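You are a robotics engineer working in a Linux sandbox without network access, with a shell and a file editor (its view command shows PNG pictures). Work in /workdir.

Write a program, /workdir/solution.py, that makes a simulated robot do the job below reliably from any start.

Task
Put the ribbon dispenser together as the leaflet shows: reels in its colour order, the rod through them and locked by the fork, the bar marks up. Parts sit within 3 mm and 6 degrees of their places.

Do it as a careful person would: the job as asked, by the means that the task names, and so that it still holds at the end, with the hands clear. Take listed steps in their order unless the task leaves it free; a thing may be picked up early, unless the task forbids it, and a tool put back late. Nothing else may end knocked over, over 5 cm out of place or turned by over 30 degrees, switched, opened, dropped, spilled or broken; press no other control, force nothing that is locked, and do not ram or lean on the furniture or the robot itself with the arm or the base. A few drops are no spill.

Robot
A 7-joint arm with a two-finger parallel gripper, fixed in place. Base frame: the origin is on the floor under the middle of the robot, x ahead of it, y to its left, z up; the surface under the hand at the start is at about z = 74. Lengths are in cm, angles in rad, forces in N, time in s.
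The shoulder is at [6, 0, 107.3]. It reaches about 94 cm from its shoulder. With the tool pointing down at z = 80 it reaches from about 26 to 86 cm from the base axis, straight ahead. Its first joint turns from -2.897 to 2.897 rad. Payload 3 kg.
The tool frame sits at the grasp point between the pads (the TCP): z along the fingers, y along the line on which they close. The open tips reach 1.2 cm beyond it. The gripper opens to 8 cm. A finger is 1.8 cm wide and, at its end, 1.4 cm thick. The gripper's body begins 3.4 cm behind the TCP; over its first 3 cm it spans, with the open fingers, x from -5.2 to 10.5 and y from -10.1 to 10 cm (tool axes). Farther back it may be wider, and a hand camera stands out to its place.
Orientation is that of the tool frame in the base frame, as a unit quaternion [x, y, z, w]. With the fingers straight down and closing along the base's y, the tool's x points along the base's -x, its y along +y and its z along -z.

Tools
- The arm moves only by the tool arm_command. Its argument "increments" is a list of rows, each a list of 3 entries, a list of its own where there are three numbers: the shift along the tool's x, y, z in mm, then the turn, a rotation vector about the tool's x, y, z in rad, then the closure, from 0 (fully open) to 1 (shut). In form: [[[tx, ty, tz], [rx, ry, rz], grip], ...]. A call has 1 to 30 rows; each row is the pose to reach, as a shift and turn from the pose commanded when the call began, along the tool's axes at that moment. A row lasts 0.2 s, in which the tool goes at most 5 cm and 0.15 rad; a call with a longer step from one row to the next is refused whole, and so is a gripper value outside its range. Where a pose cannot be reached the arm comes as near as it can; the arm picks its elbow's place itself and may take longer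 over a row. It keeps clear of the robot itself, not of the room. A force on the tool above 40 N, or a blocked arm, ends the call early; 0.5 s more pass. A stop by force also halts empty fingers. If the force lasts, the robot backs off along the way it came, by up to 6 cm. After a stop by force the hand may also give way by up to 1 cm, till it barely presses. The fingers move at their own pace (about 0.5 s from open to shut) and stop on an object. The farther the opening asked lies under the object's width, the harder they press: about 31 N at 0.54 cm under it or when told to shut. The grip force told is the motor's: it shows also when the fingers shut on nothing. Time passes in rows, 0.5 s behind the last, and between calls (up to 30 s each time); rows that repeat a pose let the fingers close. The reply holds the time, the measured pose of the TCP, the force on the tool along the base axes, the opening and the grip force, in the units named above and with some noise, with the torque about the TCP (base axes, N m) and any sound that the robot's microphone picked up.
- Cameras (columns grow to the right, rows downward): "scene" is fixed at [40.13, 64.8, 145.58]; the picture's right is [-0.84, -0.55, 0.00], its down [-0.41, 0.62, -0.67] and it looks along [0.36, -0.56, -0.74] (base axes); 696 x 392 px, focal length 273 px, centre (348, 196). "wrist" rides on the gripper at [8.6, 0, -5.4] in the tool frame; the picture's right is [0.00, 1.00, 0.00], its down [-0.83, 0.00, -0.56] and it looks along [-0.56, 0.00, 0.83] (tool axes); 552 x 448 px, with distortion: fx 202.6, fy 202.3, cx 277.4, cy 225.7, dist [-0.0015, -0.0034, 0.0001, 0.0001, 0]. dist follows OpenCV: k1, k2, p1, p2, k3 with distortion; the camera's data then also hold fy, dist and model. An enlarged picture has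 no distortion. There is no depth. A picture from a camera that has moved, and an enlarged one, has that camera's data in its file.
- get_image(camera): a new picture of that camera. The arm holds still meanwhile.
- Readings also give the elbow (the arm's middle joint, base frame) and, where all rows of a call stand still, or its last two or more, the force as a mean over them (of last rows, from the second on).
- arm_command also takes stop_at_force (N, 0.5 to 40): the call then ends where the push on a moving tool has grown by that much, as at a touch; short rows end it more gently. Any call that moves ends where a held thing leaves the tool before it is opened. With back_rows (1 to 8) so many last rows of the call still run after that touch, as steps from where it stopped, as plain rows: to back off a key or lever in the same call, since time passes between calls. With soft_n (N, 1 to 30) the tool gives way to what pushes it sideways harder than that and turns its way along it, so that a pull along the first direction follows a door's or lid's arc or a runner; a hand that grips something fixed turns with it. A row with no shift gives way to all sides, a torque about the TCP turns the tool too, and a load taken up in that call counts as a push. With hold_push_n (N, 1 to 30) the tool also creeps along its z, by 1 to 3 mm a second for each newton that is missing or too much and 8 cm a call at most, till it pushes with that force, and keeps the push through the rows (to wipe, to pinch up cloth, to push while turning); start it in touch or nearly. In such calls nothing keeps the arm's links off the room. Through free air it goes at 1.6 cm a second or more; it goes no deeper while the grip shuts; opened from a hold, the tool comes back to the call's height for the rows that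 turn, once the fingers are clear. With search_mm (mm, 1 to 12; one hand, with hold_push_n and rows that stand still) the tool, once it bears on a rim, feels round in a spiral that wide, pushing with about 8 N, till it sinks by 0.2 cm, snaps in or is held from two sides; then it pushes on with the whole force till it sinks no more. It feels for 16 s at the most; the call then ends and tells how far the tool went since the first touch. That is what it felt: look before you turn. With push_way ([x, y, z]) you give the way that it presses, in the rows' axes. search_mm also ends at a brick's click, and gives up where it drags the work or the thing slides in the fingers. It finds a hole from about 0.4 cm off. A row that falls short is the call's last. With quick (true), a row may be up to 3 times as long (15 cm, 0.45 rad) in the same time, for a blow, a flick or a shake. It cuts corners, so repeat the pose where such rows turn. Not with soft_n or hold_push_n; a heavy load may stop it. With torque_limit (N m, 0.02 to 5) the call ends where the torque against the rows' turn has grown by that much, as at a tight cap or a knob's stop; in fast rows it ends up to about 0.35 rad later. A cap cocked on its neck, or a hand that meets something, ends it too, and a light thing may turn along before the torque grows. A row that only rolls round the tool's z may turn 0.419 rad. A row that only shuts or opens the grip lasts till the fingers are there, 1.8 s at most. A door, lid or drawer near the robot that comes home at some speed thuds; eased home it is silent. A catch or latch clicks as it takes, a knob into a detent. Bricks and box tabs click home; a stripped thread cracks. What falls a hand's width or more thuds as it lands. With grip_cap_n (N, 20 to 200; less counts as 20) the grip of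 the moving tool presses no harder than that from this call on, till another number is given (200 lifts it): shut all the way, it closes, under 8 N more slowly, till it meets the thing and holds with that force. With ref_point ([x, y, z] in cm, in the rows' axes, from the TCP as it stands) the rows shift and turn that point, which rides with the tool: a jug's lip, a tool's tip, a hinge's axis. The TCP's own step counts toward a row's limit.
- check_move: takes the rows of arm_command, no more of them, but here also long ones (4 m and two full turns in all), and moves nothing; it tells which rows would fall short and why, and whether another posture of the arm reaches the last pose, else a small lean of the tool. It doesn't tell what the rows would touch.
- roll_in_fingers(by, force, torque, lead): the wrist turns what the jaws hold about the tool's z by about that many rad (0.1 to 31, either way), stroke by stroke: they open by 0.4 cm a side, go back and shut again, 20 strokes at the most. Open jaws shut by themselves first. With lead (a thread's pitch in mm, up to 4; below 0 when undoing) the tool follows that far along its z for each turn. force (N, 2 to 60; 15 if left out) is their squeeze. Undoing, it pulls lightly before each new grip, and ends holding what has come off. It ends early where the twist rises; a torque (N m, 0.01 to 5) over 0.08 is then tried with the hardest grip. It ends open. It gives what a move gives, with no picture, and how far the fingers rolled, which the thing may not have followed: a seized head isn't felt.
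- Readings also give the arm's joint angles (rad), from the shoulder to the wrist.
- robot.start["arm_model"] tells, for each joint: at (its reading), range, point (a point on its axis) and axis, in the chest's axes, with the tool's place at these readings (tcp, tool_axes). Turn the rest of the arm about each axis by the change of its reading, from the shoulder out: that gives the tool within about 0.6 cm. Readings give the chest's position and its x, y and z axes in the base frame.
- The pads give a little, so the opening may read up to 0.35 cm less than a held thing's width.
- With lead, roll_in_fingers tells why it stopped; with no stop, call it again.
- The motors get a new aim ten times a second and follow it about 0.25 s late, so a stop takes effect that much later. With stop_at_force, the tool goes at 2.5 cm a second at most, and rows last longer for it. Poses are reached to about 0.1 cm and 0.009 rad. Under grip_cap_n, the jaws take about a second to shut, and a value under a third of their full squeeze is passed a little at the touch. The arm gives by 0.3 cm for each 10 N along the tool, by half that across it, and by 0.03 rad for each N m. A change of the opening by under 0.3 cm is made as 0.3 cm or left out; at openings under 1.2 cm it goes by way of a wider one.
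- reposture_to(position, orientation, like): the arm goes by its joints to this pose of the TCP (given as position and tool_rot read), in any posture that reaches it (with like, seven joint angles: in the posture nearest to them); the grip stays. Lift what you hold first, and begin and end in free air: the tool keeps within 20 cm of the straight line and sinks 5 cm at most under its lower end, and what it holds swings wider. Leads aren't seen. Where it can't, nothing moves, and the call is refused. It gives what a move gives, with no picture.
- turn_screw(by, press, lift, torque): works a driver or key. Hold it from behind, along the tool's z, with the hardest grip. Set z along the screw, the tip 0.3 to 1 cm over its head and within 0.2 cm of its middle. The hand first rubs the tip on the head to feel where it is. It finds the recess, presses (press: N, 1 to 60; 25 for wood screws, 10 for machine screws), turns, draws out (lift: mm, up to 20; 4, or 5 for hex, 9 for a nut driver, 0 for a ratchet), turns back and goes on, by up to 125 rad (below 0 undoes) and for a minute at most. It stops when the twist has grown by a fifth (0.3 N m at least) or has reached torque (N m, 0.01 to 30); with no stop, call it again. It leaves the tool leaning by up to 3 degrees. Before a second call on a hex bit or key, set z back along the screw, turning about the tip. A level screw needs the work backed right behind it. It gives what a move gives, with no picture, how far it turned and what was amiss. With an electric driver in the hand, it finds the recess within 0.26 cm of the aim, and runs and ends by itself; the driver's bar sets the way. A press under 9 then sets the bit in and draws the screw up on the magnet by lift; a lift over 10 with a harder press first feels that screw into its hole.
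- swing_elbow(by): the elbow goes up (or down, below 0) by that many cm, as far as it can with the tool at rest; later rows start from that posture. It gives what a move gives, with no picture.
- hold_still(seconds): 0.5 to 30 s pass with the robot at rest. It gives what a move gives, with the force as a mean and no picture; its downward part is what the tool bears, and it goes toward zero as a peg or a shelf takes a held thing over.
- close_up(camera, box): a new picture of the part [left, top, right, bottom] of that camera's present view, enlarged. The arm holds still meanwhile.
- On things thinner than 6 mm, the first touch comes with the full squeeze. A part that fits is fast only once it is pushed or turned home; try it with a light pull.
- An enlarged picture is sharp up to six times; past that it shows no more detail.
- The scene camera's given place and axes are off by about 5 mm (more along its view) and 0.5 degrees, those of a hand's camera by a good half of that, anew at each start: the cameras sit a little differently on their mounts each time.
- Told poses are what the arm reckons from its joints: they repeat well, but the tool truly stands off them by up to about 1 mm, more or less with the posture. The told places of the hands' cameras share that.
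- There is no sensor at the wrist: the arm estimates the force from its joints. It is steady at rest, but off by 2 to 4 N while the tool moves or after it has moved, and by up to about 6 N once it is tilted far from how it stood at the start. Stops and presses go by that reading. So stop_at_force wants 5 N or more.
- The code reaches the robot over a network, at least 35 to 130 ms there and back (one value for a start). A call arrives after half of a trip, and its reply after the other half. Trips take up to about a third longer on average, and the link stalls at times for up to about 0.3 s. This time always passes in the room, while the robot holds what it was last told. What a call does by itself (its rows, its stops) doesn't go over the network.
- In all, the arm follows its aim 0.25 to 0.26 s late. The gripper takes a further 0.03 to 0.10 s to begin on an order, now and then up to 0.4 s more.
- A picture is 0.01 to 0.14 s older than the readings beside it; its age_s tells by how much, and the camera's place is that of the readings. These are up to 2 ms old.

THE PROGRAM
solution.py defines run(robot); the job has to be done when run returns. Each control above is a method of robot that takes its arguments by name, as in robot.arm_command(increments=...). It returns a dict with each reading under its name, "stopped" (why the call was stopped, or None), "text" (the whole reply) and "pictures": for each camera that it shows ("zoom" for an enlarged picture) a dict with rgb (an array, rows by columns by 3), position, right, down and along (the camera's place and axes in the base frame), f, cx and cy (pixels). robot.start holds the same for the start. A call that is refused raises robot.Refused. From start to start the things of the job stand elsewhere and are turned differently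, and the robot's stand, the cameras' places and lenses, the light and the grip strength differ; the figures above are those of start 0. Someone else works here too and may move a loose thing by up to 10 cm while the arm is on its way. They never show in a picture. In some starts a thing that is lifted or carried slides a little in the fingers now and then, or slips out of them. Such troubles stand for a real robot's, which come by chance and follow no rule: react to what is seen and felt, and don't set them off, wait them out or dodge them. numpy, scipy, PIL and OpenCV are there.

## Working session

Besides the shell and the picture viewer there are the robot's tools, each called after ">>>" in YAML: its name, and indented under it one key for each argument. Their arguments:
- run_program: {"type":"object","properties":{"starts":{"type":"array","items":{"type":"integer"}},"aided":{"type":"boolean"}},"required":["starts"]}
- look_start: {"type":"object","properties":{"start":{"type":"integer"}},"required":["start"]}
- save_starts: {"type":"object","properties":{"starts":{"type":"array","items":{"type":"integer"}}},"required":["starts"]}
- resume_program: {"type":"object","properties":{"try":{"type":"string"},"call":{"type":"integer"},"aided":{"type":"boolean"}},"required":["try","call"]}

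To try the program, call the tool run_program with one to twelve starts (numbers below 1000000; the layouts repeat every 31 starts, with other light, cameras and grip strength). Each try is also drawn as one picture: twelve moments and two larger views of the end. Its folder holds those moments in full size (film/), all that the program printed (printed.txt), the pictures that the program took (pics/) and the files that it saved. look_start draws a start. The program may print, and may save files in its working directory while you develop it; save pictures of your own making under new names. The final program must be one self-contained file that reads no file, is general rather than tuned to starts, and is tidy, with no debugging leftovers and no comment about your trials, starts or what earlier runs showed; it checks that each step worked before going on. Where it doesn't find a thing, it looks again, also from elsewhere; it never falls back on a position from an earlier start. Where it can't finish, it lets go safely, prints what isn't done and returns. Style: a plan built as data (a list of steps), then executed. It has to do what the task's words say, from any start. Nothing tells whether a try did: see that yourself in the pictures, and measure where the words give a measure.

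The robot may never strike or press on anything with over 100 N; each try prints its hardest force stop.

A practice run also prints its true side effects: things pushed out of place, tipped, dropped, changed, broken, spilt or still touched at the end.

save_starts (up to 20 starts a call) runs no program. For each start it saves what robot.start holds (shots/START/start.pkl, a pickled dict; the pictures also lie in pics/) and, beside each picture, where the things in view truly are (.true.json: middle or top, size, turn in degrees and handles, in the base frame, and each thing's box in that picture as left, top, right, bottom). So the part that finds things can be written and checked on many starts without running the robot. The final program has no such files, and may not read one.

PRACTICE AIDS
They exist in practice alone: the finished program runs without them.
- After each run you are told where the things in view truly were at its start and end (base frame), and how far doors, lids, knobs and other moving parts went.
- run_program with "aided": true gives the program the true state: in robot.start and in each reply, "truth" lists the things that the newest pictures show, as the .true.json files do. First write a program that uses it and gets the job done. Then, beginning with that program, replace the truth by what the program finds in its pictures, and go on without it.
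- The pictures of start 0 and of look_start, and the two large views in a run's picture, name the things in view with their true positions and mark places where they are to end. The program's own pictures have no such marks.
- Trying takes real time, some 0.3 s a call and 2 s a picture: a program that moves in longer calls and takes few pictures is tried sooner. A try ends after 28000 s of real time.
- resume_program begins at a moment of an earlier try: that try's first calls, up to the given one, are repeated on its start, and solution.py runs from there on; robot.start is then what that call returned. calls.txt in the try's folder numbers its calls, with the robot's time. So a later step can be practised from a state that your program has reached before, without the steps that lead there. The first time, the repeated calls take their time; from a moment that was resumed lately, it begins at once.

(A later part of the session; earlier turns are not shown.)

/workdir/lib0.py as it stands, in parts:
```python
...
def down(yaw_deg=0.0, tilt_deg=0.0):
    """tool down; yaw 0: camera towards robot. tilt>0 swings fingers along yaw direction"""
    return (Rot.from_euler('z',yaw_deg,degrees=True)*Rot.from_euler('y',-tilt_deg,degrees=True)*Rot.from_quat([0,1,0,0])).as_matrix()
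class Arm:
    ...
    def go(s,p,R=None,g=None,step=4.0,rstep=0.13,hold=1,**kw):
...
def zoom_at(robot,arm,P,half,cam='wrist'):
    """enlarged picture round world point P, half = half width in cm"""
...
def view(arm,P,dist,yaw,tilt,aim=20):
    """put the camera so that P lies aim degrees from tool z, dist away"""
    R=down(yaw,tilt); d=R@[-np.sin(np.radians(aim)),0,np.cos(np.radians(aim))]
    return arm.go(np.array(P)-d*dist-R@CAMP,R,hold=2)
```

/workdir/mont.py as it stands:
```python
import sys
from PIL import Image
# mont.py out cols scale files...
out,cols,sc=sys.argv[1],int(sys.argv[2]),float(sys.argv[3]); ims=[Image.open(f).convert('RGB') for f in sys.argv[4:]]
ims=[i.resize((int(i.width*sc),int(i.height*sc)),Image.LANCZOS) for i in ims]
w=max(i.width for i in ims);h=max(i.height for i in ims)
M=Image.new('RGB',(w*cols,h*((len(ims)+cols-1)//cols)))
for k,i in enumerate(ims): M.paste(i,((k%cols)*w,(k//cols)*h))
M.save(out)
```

View /tmp/a.png

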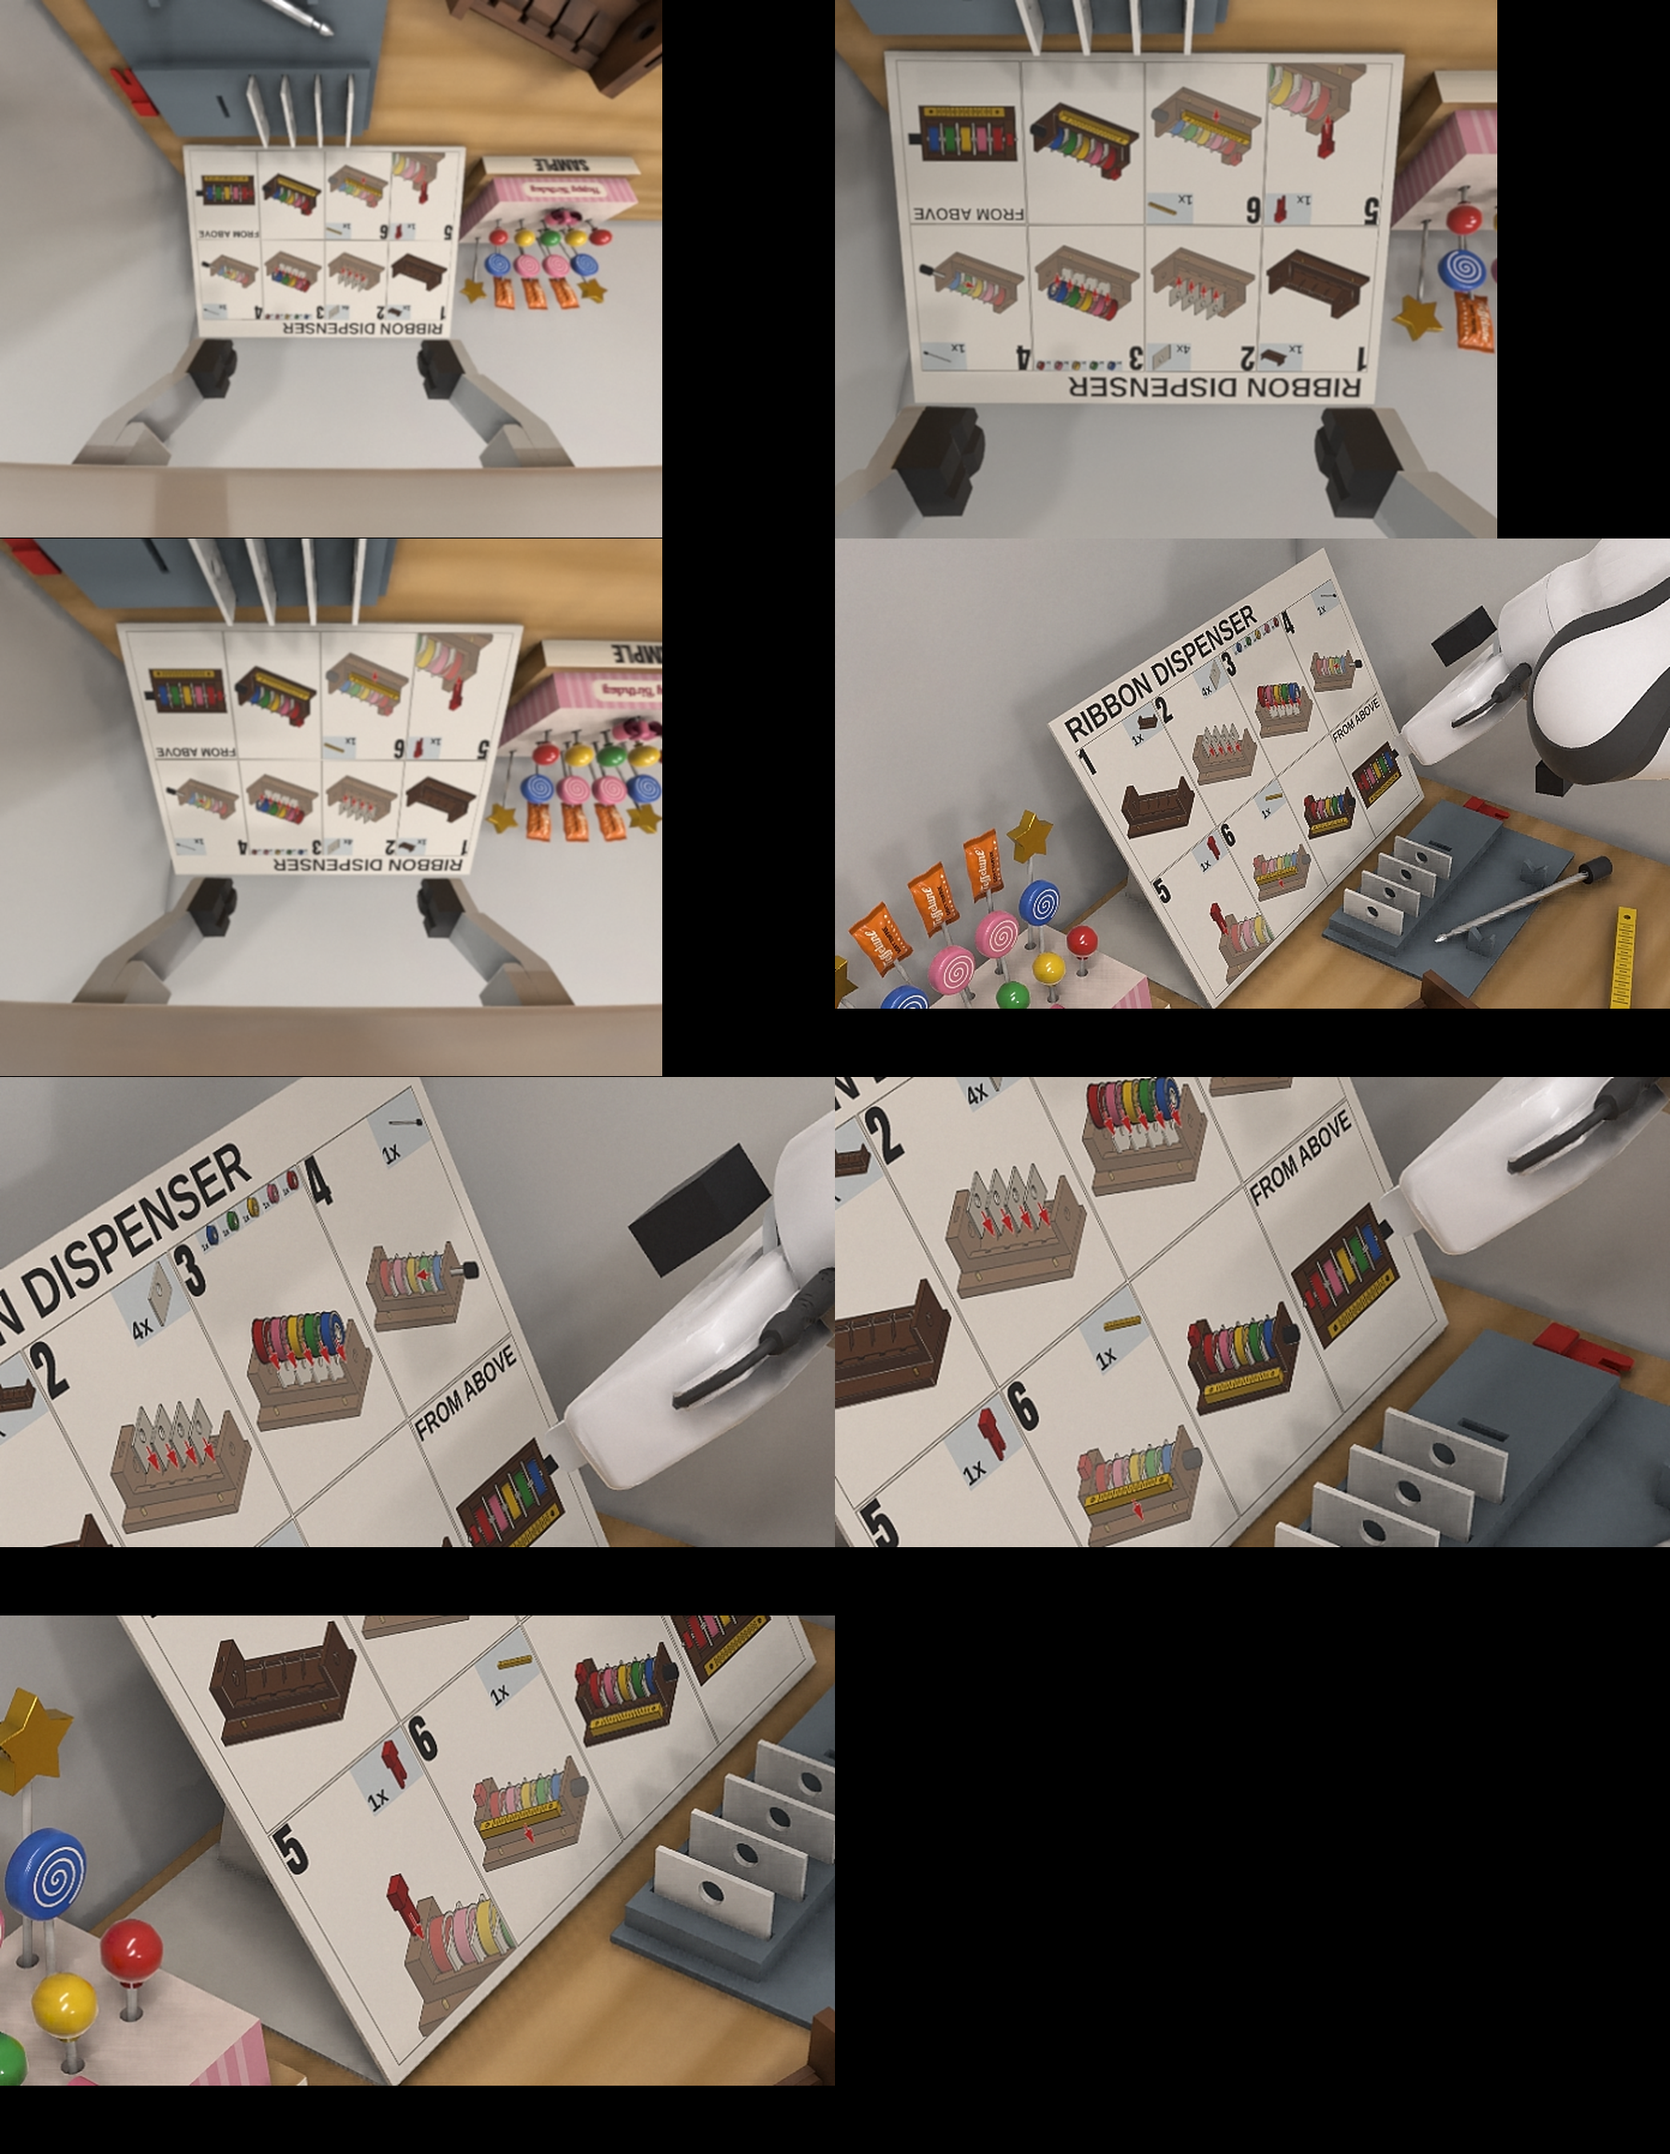

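View /tmp/b.png

```text
The path /tmp/b.png does not exist. Please provide a valid path.
```

```bash
cd /workdir/runs/004_start0/pics; python3 /workdir/mont.py /tmp/a.png 3 1 00[345]_zoom.png 009_zoom.png 01[01456]_zoom.png 02[012]_zoom.png; python3 /workdir/mont.py /tmp/b.png 2 1 026_zoom.png 028_zoom.png 031_zoom.png 033_zoom.png
```

```text
(no output)
```

View /tmp/a.png

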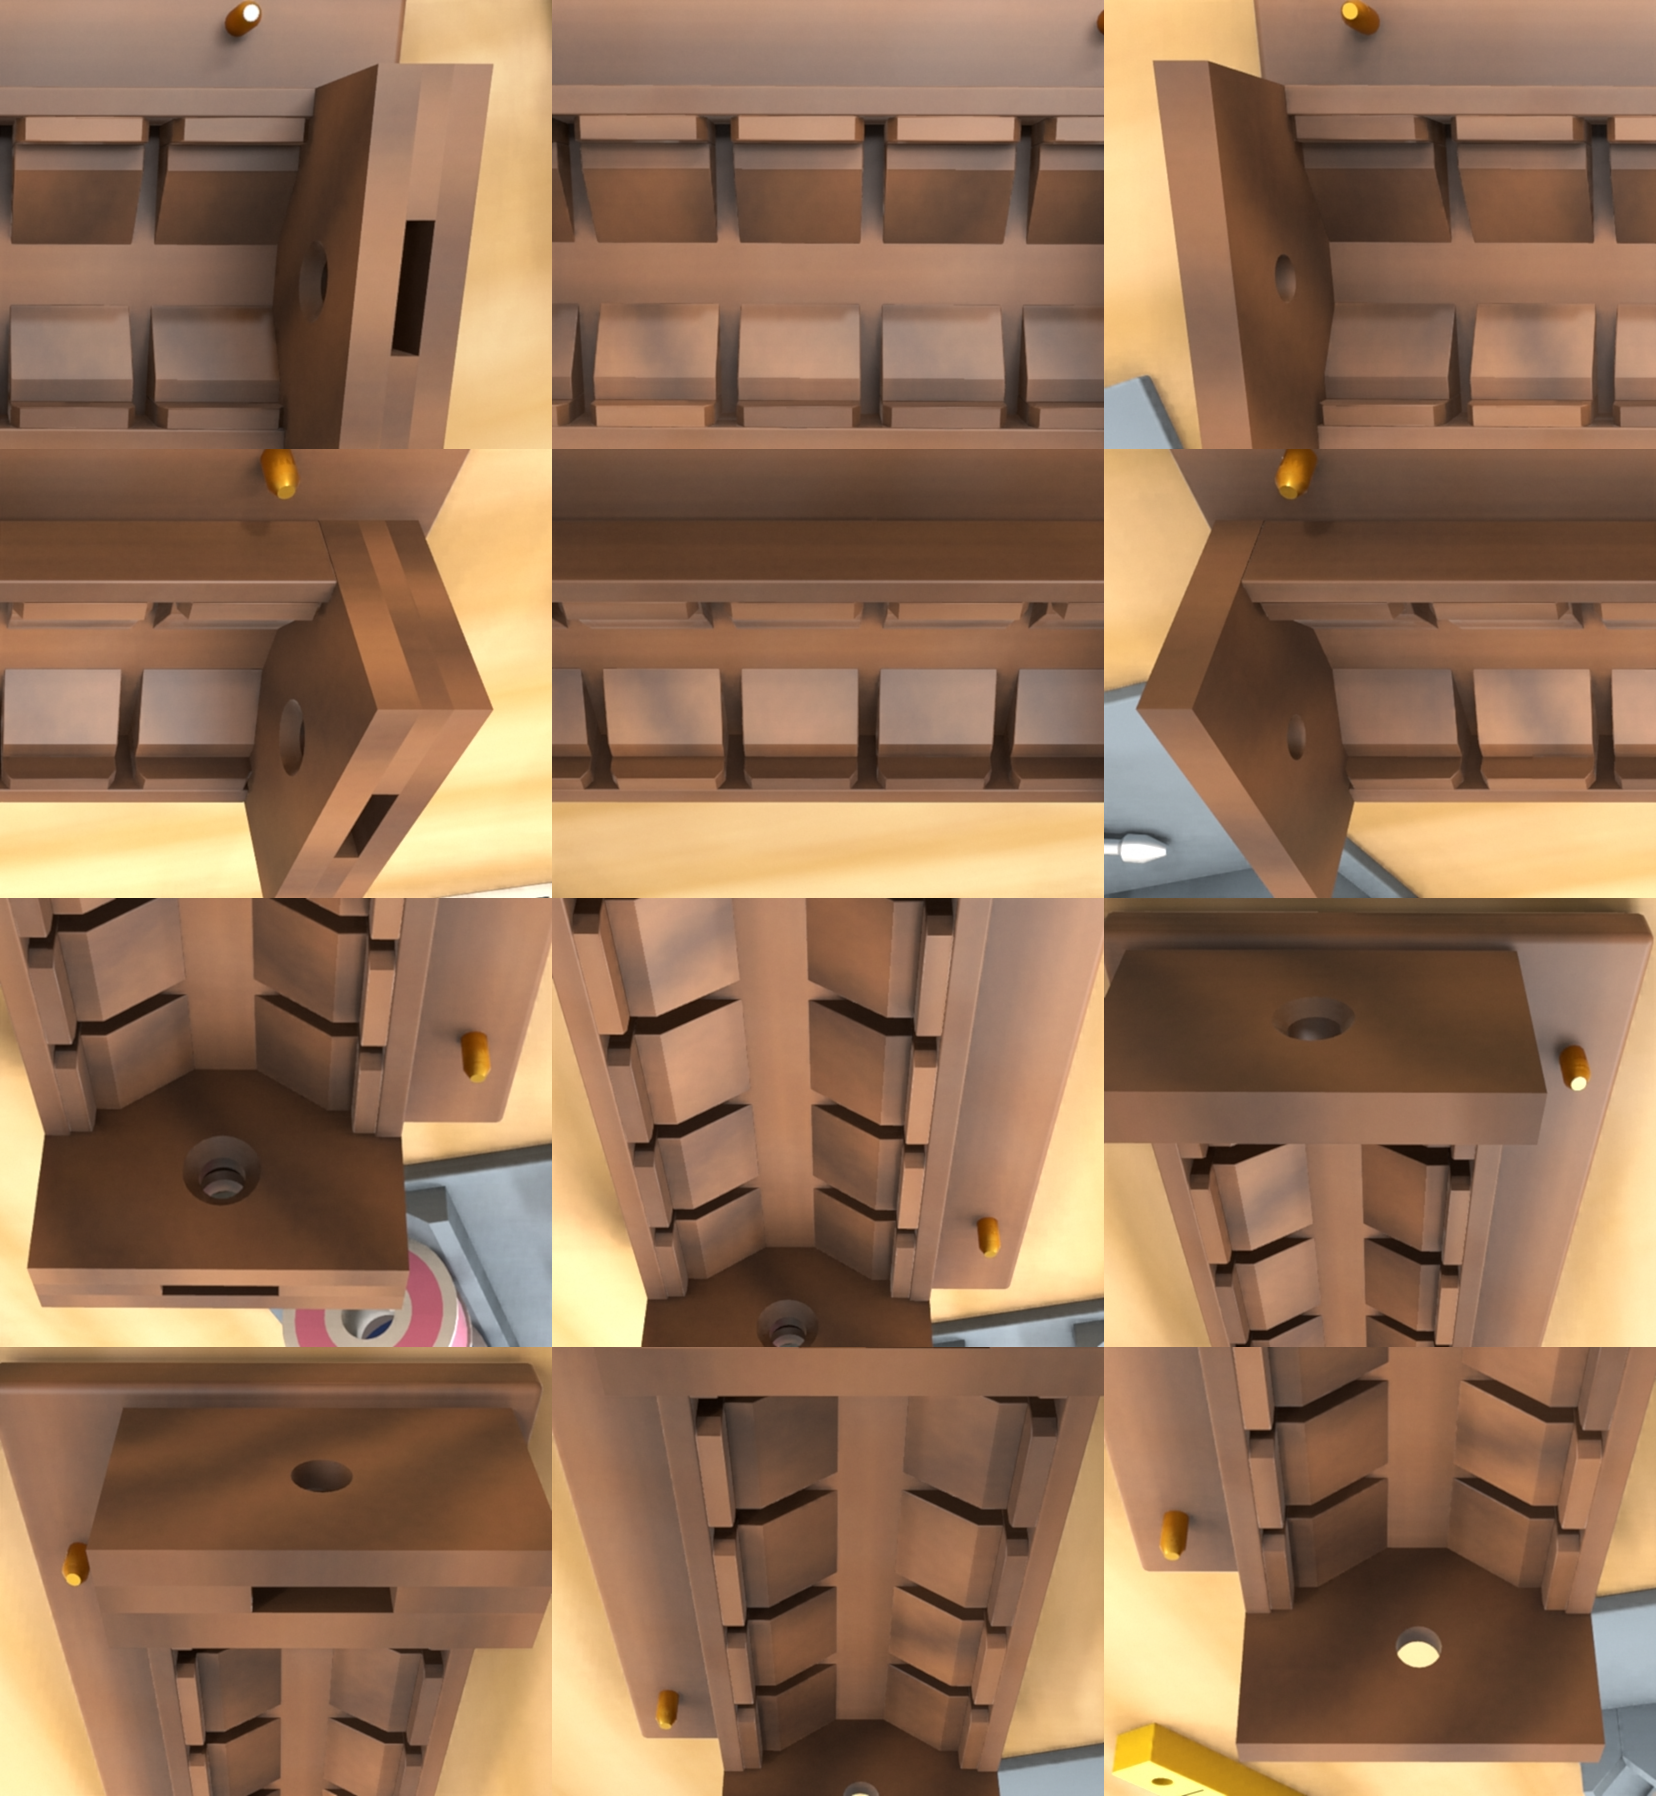

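View /tmp/b.png

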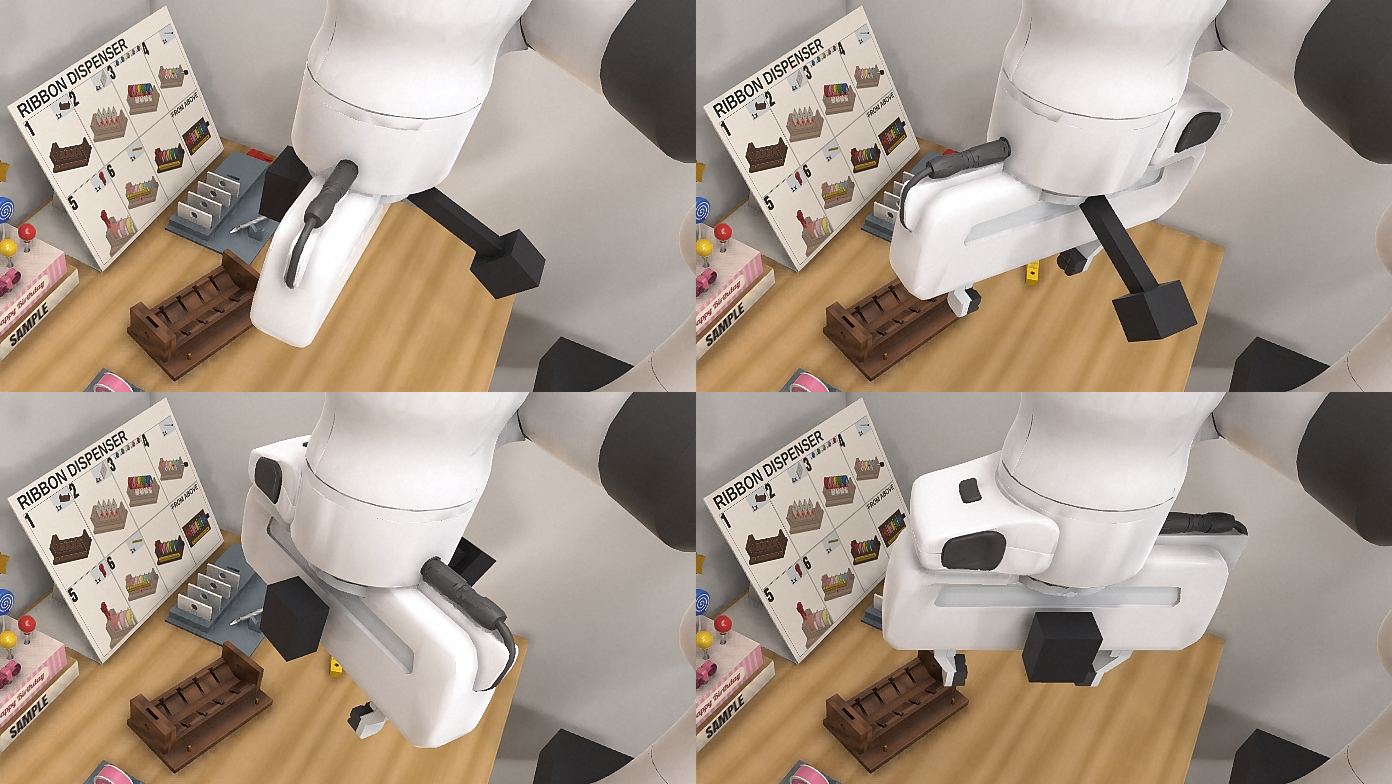

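```bash
cd /workdir; cat lib0.py > solution.py; cat >> solution.py <<'E'
def run(robot):
    a=Arm(robot)
    def shot(P,dist,yaw,tilt,aim,half,more=()):
        view(a,P,dist,yaw,tilt,aim)
        zoom_at(robot,a,P,half)
        for q,h in more: zoom_at(robot,a,q,h)
    a.go([50,-10,100],down(0,0))
    F=[74.8,-28.3,74.6]
    shot(F,22,0,-10,10,4.5,[([75.7,-18,76],6),([65,-20,76],7)])
    shot(F,22,0,20,25,4.5,[([75.7,-18,76],6),([75.7,-5,76],6)])
    a.go([60,-15,100],down(0,0))
    shot([75.7,-13.5,77],22,90,20,30,6,[([75.7,-3,76],6),([68,-6,76],5)])
    shot([66,-12,76],22,0,0,10,7,[([68.5,-6,75],3.5),([60,-24,75],4),([51.9,-12.2,74.7],10)])
    shot([66,-12,76],22,-90,15,30,7,[([68.5,-6,75],3.5),([60,-24,75],4),(F,4.5)])
    a.go([55,20,100],down(0,0))
    shot([62,40,76],24,0,0,10,12,[([57.2,39.5,77],5),([66.7,54.7,75],4)])
    shot([62,45,76],24,-90,15,30,12,[([57.2,45.3,77],5),([66.8,47,75],5)])
    # hand from the side: tool y along the scene camera's ray
    c=np.array(robot.start['pictures']['scene']['position'])
    a.go([50,30,110],down(0,0))
    T=np.array([55,30,110.]); 
    for name,R in (('a',down(0,0)),):
        ray=T+[0,0,4]-c; ray/=np.linalg.norm(ray)
        y=-ray; z=np.array([0,0,-1.]); z=z-y*(z@y); z/=np.linalg.norm(z); R=np.array([np.cross(y,z),y,z]).T
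        a.go(T,R,hold=2); print(a.last['text'])
        zoom_at(robot,a,T-6*z,20,'scene'); zoom_at(robot,a,T-2*z,11,'scene')
        R=R@Rot.from_euler('z',-90,degrees=True).as_matrix()
        a.go(T,R,hold=2); print(a.last['text'])
        zoom_at(robot,a,T-6*z,20,'scene'); zoom_at(robot,a,T-2*z,9,'scene')
        robot.close_up(camera='wrist',box=[140,230,410,400])
E
```

```text
(no output)
```

>>> run_program:
  starts: [0]

```text
start 0: the program ran to its end; ended at 37 s after 41 calls; force stops 2, the hardest at 52 N; side effects: none; picture: runs/005_start0/film.png
truly, at the start (base frame, cm): ribbon dispenser middle [63.9, 14.9, 77.2], turned -108.0 degrees; ribbon reel middle [57.2, 39.5, 77.2], turned -90.0 degrees; ribbon reel middle [66.8, 33.7, 77.2], turned -90.0 degrees; ribbon reel middle [66.7, 54.7, 75.1], turned -42.0 degrees; ribbon reel middle [57.2, 45.3, 77.2], turned -90.0 degrees; ribbon reel middle [66.8, 39.5, 77.2], turned -90.0 degrees; reel divider middle [75.7, -3.0, 76.8], turned -90.0 degrees; reel divider middle [75.7, -6.5, 76.8], turned -90.0 degrees; reel divider middle [75.7, -10.0, 76.8], turned -90.0 degrees; reel divider middle [75.7, -13.5, 76.8], turned -90.0 degrees; reel rod middle [64.2, -15.4, 75.1], turned -116.0 degrees; locking fork middle [74.8, -28.3, 74.6], turned -2.0 degrees; measuring bar middle [51.9, -12.2, 74.7], turned -72.0 degrees
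truly, at the end (base frame, cm): ribbon dispenser middle [63.9, 14.9, 77.2], turned -108.0 degrees; ribbon reel middle [57.2, 39.5, 77.2], turned -90.0 degrees; ribbon reel middle [66.8, 33.7, 77.2], turned -90.0 degrees; ribbon reel middle [66.7, 54.7, 75.1], turned -42.0 degrees; ribbon reel middle [57.2, 45.3, 77.2], turned -90.0 degrees; ribbon reel middle [66.8, 39.5, 77.2], turned -90.0 degrees; reel divider middle [75.7, -3.0, 76.8], turned -90.0 degrees; reel divider middle [75.7, -6.5, 76.8], turned -90.0 degrees; reel divider middle [75.7, -10.0, 76.8], turned -90.0 degrees; reel divider middle [75.7, -13.5, 76.8], turned -90.0 degrees; reel rod middle [64.2, -15.4, 75.1], turned -116.0 degrees; measuring bar middle [51.9, -12.2, 74.7], turned -72.0 degrees; purple ribbon reel middle [57.2, 33.7, 77.2], turned -90.0 degrees; reel tray middle [62.0, 39.5, 74.8], turned -90.0 degrees
stopped stopped in row 9: the force on the tool passed its limit at 52 N (the readings are from after the stop); the commanded pose is now the measured one
stopped stopped in row 3: the force on the tool passed its limit at 50 N (the readings are from after the stop); the commanded pose is now the measured one
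stopped stopped in row 15: the arm was blocked; the commanded pose is now the measured one
time_s: 33.3
position: [56.63, 29.08, 110.07]
tool_rot: [-0.209, 0.915, 0.336, -0.078]
ft_force: [-1.0, 2.2, -1.3]
mean force: [-0.7, 2.08, -1.85]
ft_torque: [-0.05, -0.13, -0.05]
grip_width: 8.0
grip_force: 0.1
joint angles: [1.491, 0.496, -1.398, 1.845, 1.115, 1.63, -0.593]
elbow: [15.4, 15.6, 134.41]
joints allow a turn about the tool's z of: [2.618, -3.142]
chest position: [-0.01, 0.01, 107.3]
chest axes: [[1.0, 0.0, 0.0], [0.0, 1.0, 0.0], [0.0, 0.0, 1.0]]
stops so far: 3, the hardest at 52 N
time_s: 36.9
position: [56.61, 29.05, 110.07]
tool_rot: [0.797, -0.496, -0.293, -0.182]
ft_force: [0.3, 2.9, -3.3]
mean force: [0.57, 2.32, -3.45]
ft_torque: [0.16, 0.12, 0.25]
grip_width: 8.0
grip_force: 0.1
joint angles: [1.405, 0.354, -1.236, 1.855, 0.998, 1.524, -2.119]
elbow: [15.9, 11.99, 136.01]
joints allow a turn about the tool's z of: [4.189, -1.571]
chest position: [-0.01, 0.01, 107.3]
chest axes: [[1.0, 0.0, 0.0], [0.0, 1.0, 0.0], [0.0, 0.0, 1.0]]
stops so far: 3, the hardest at 52 N
```

```bash
cd /workdir/runs/005_start0; cat calls.txt | tr '\n' ';' | cut -c1-1500; ls pics/*zoom.png | xargs -n1 basename | tr '\n' ' '; cd pics; python3 /workdir/mont.py /tmp/a.png 4 0.75 $(ls *zoom.png | head -23);  python3 /workdir/mont.py /tmp/b.png 2 1 $(ls *zoom.png | tail -5)
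```

```text
1 1.5 s arm_command;2 3.8 s arm_command;3 3.9 s close_up;4 3.9 s close_up;5 4.0 s close_up;6 5.1 s arm_command;7 5.1 s close_up;8 5.2 s close_up;9 5.2 s close_up;10 7.0 s arm_command;11 10.3 s arm_command;12 10.4 s close_up;13 10.4 s close_up;14 10.5 s close_up;15 14.0 s arm_command;16 14.1 s close_up;17 14.1 s close_up;18 14.2 s close_up;19 14.2 s close_up;20 17.8 s arm_command;21 17.8 s close_up;22 17.9 s close_up;23 17.9 s close_up;24 18.0 s close_up;25 21.3 s arm_command;26 23.5 s arm_command;27 23.5 s close_up;28 23.6 s close_up;29 23.6 s close_up;30 27.2 s arm_command;31 27.3 s close_up;32 27.3 s close_up;33 27.4 s close_up;34 30.8 s arm_command;35 33.3 s arm_command;36 33.3 s close_up;37 33.4 s close_up;38 36.9 s arm_command;39 37.0 s close_up;40 37.0 s close_up;41 37.1 s close_up;
003_zoom.png 004_zoom.png 005_zoom.png 008_zoom.png 009_zoom.png 010_zoom.png 014_zoom.png 015_zoom.png 016_zoom.png 018_zoom.png 019_zoom.png 020_zoom.png 021_zoom.png 024_zoom.png 025_zoom.png 026_zoom.png 027_zoom.png 031_zoom.png 032_zoom.png 033_zoom.png 035_zoom.png 036_zoom.png 037_zoom.png 041_zoom.png 042_zoom.png 045_zoom.png 046_zoom.png 047_zoom.png 
```

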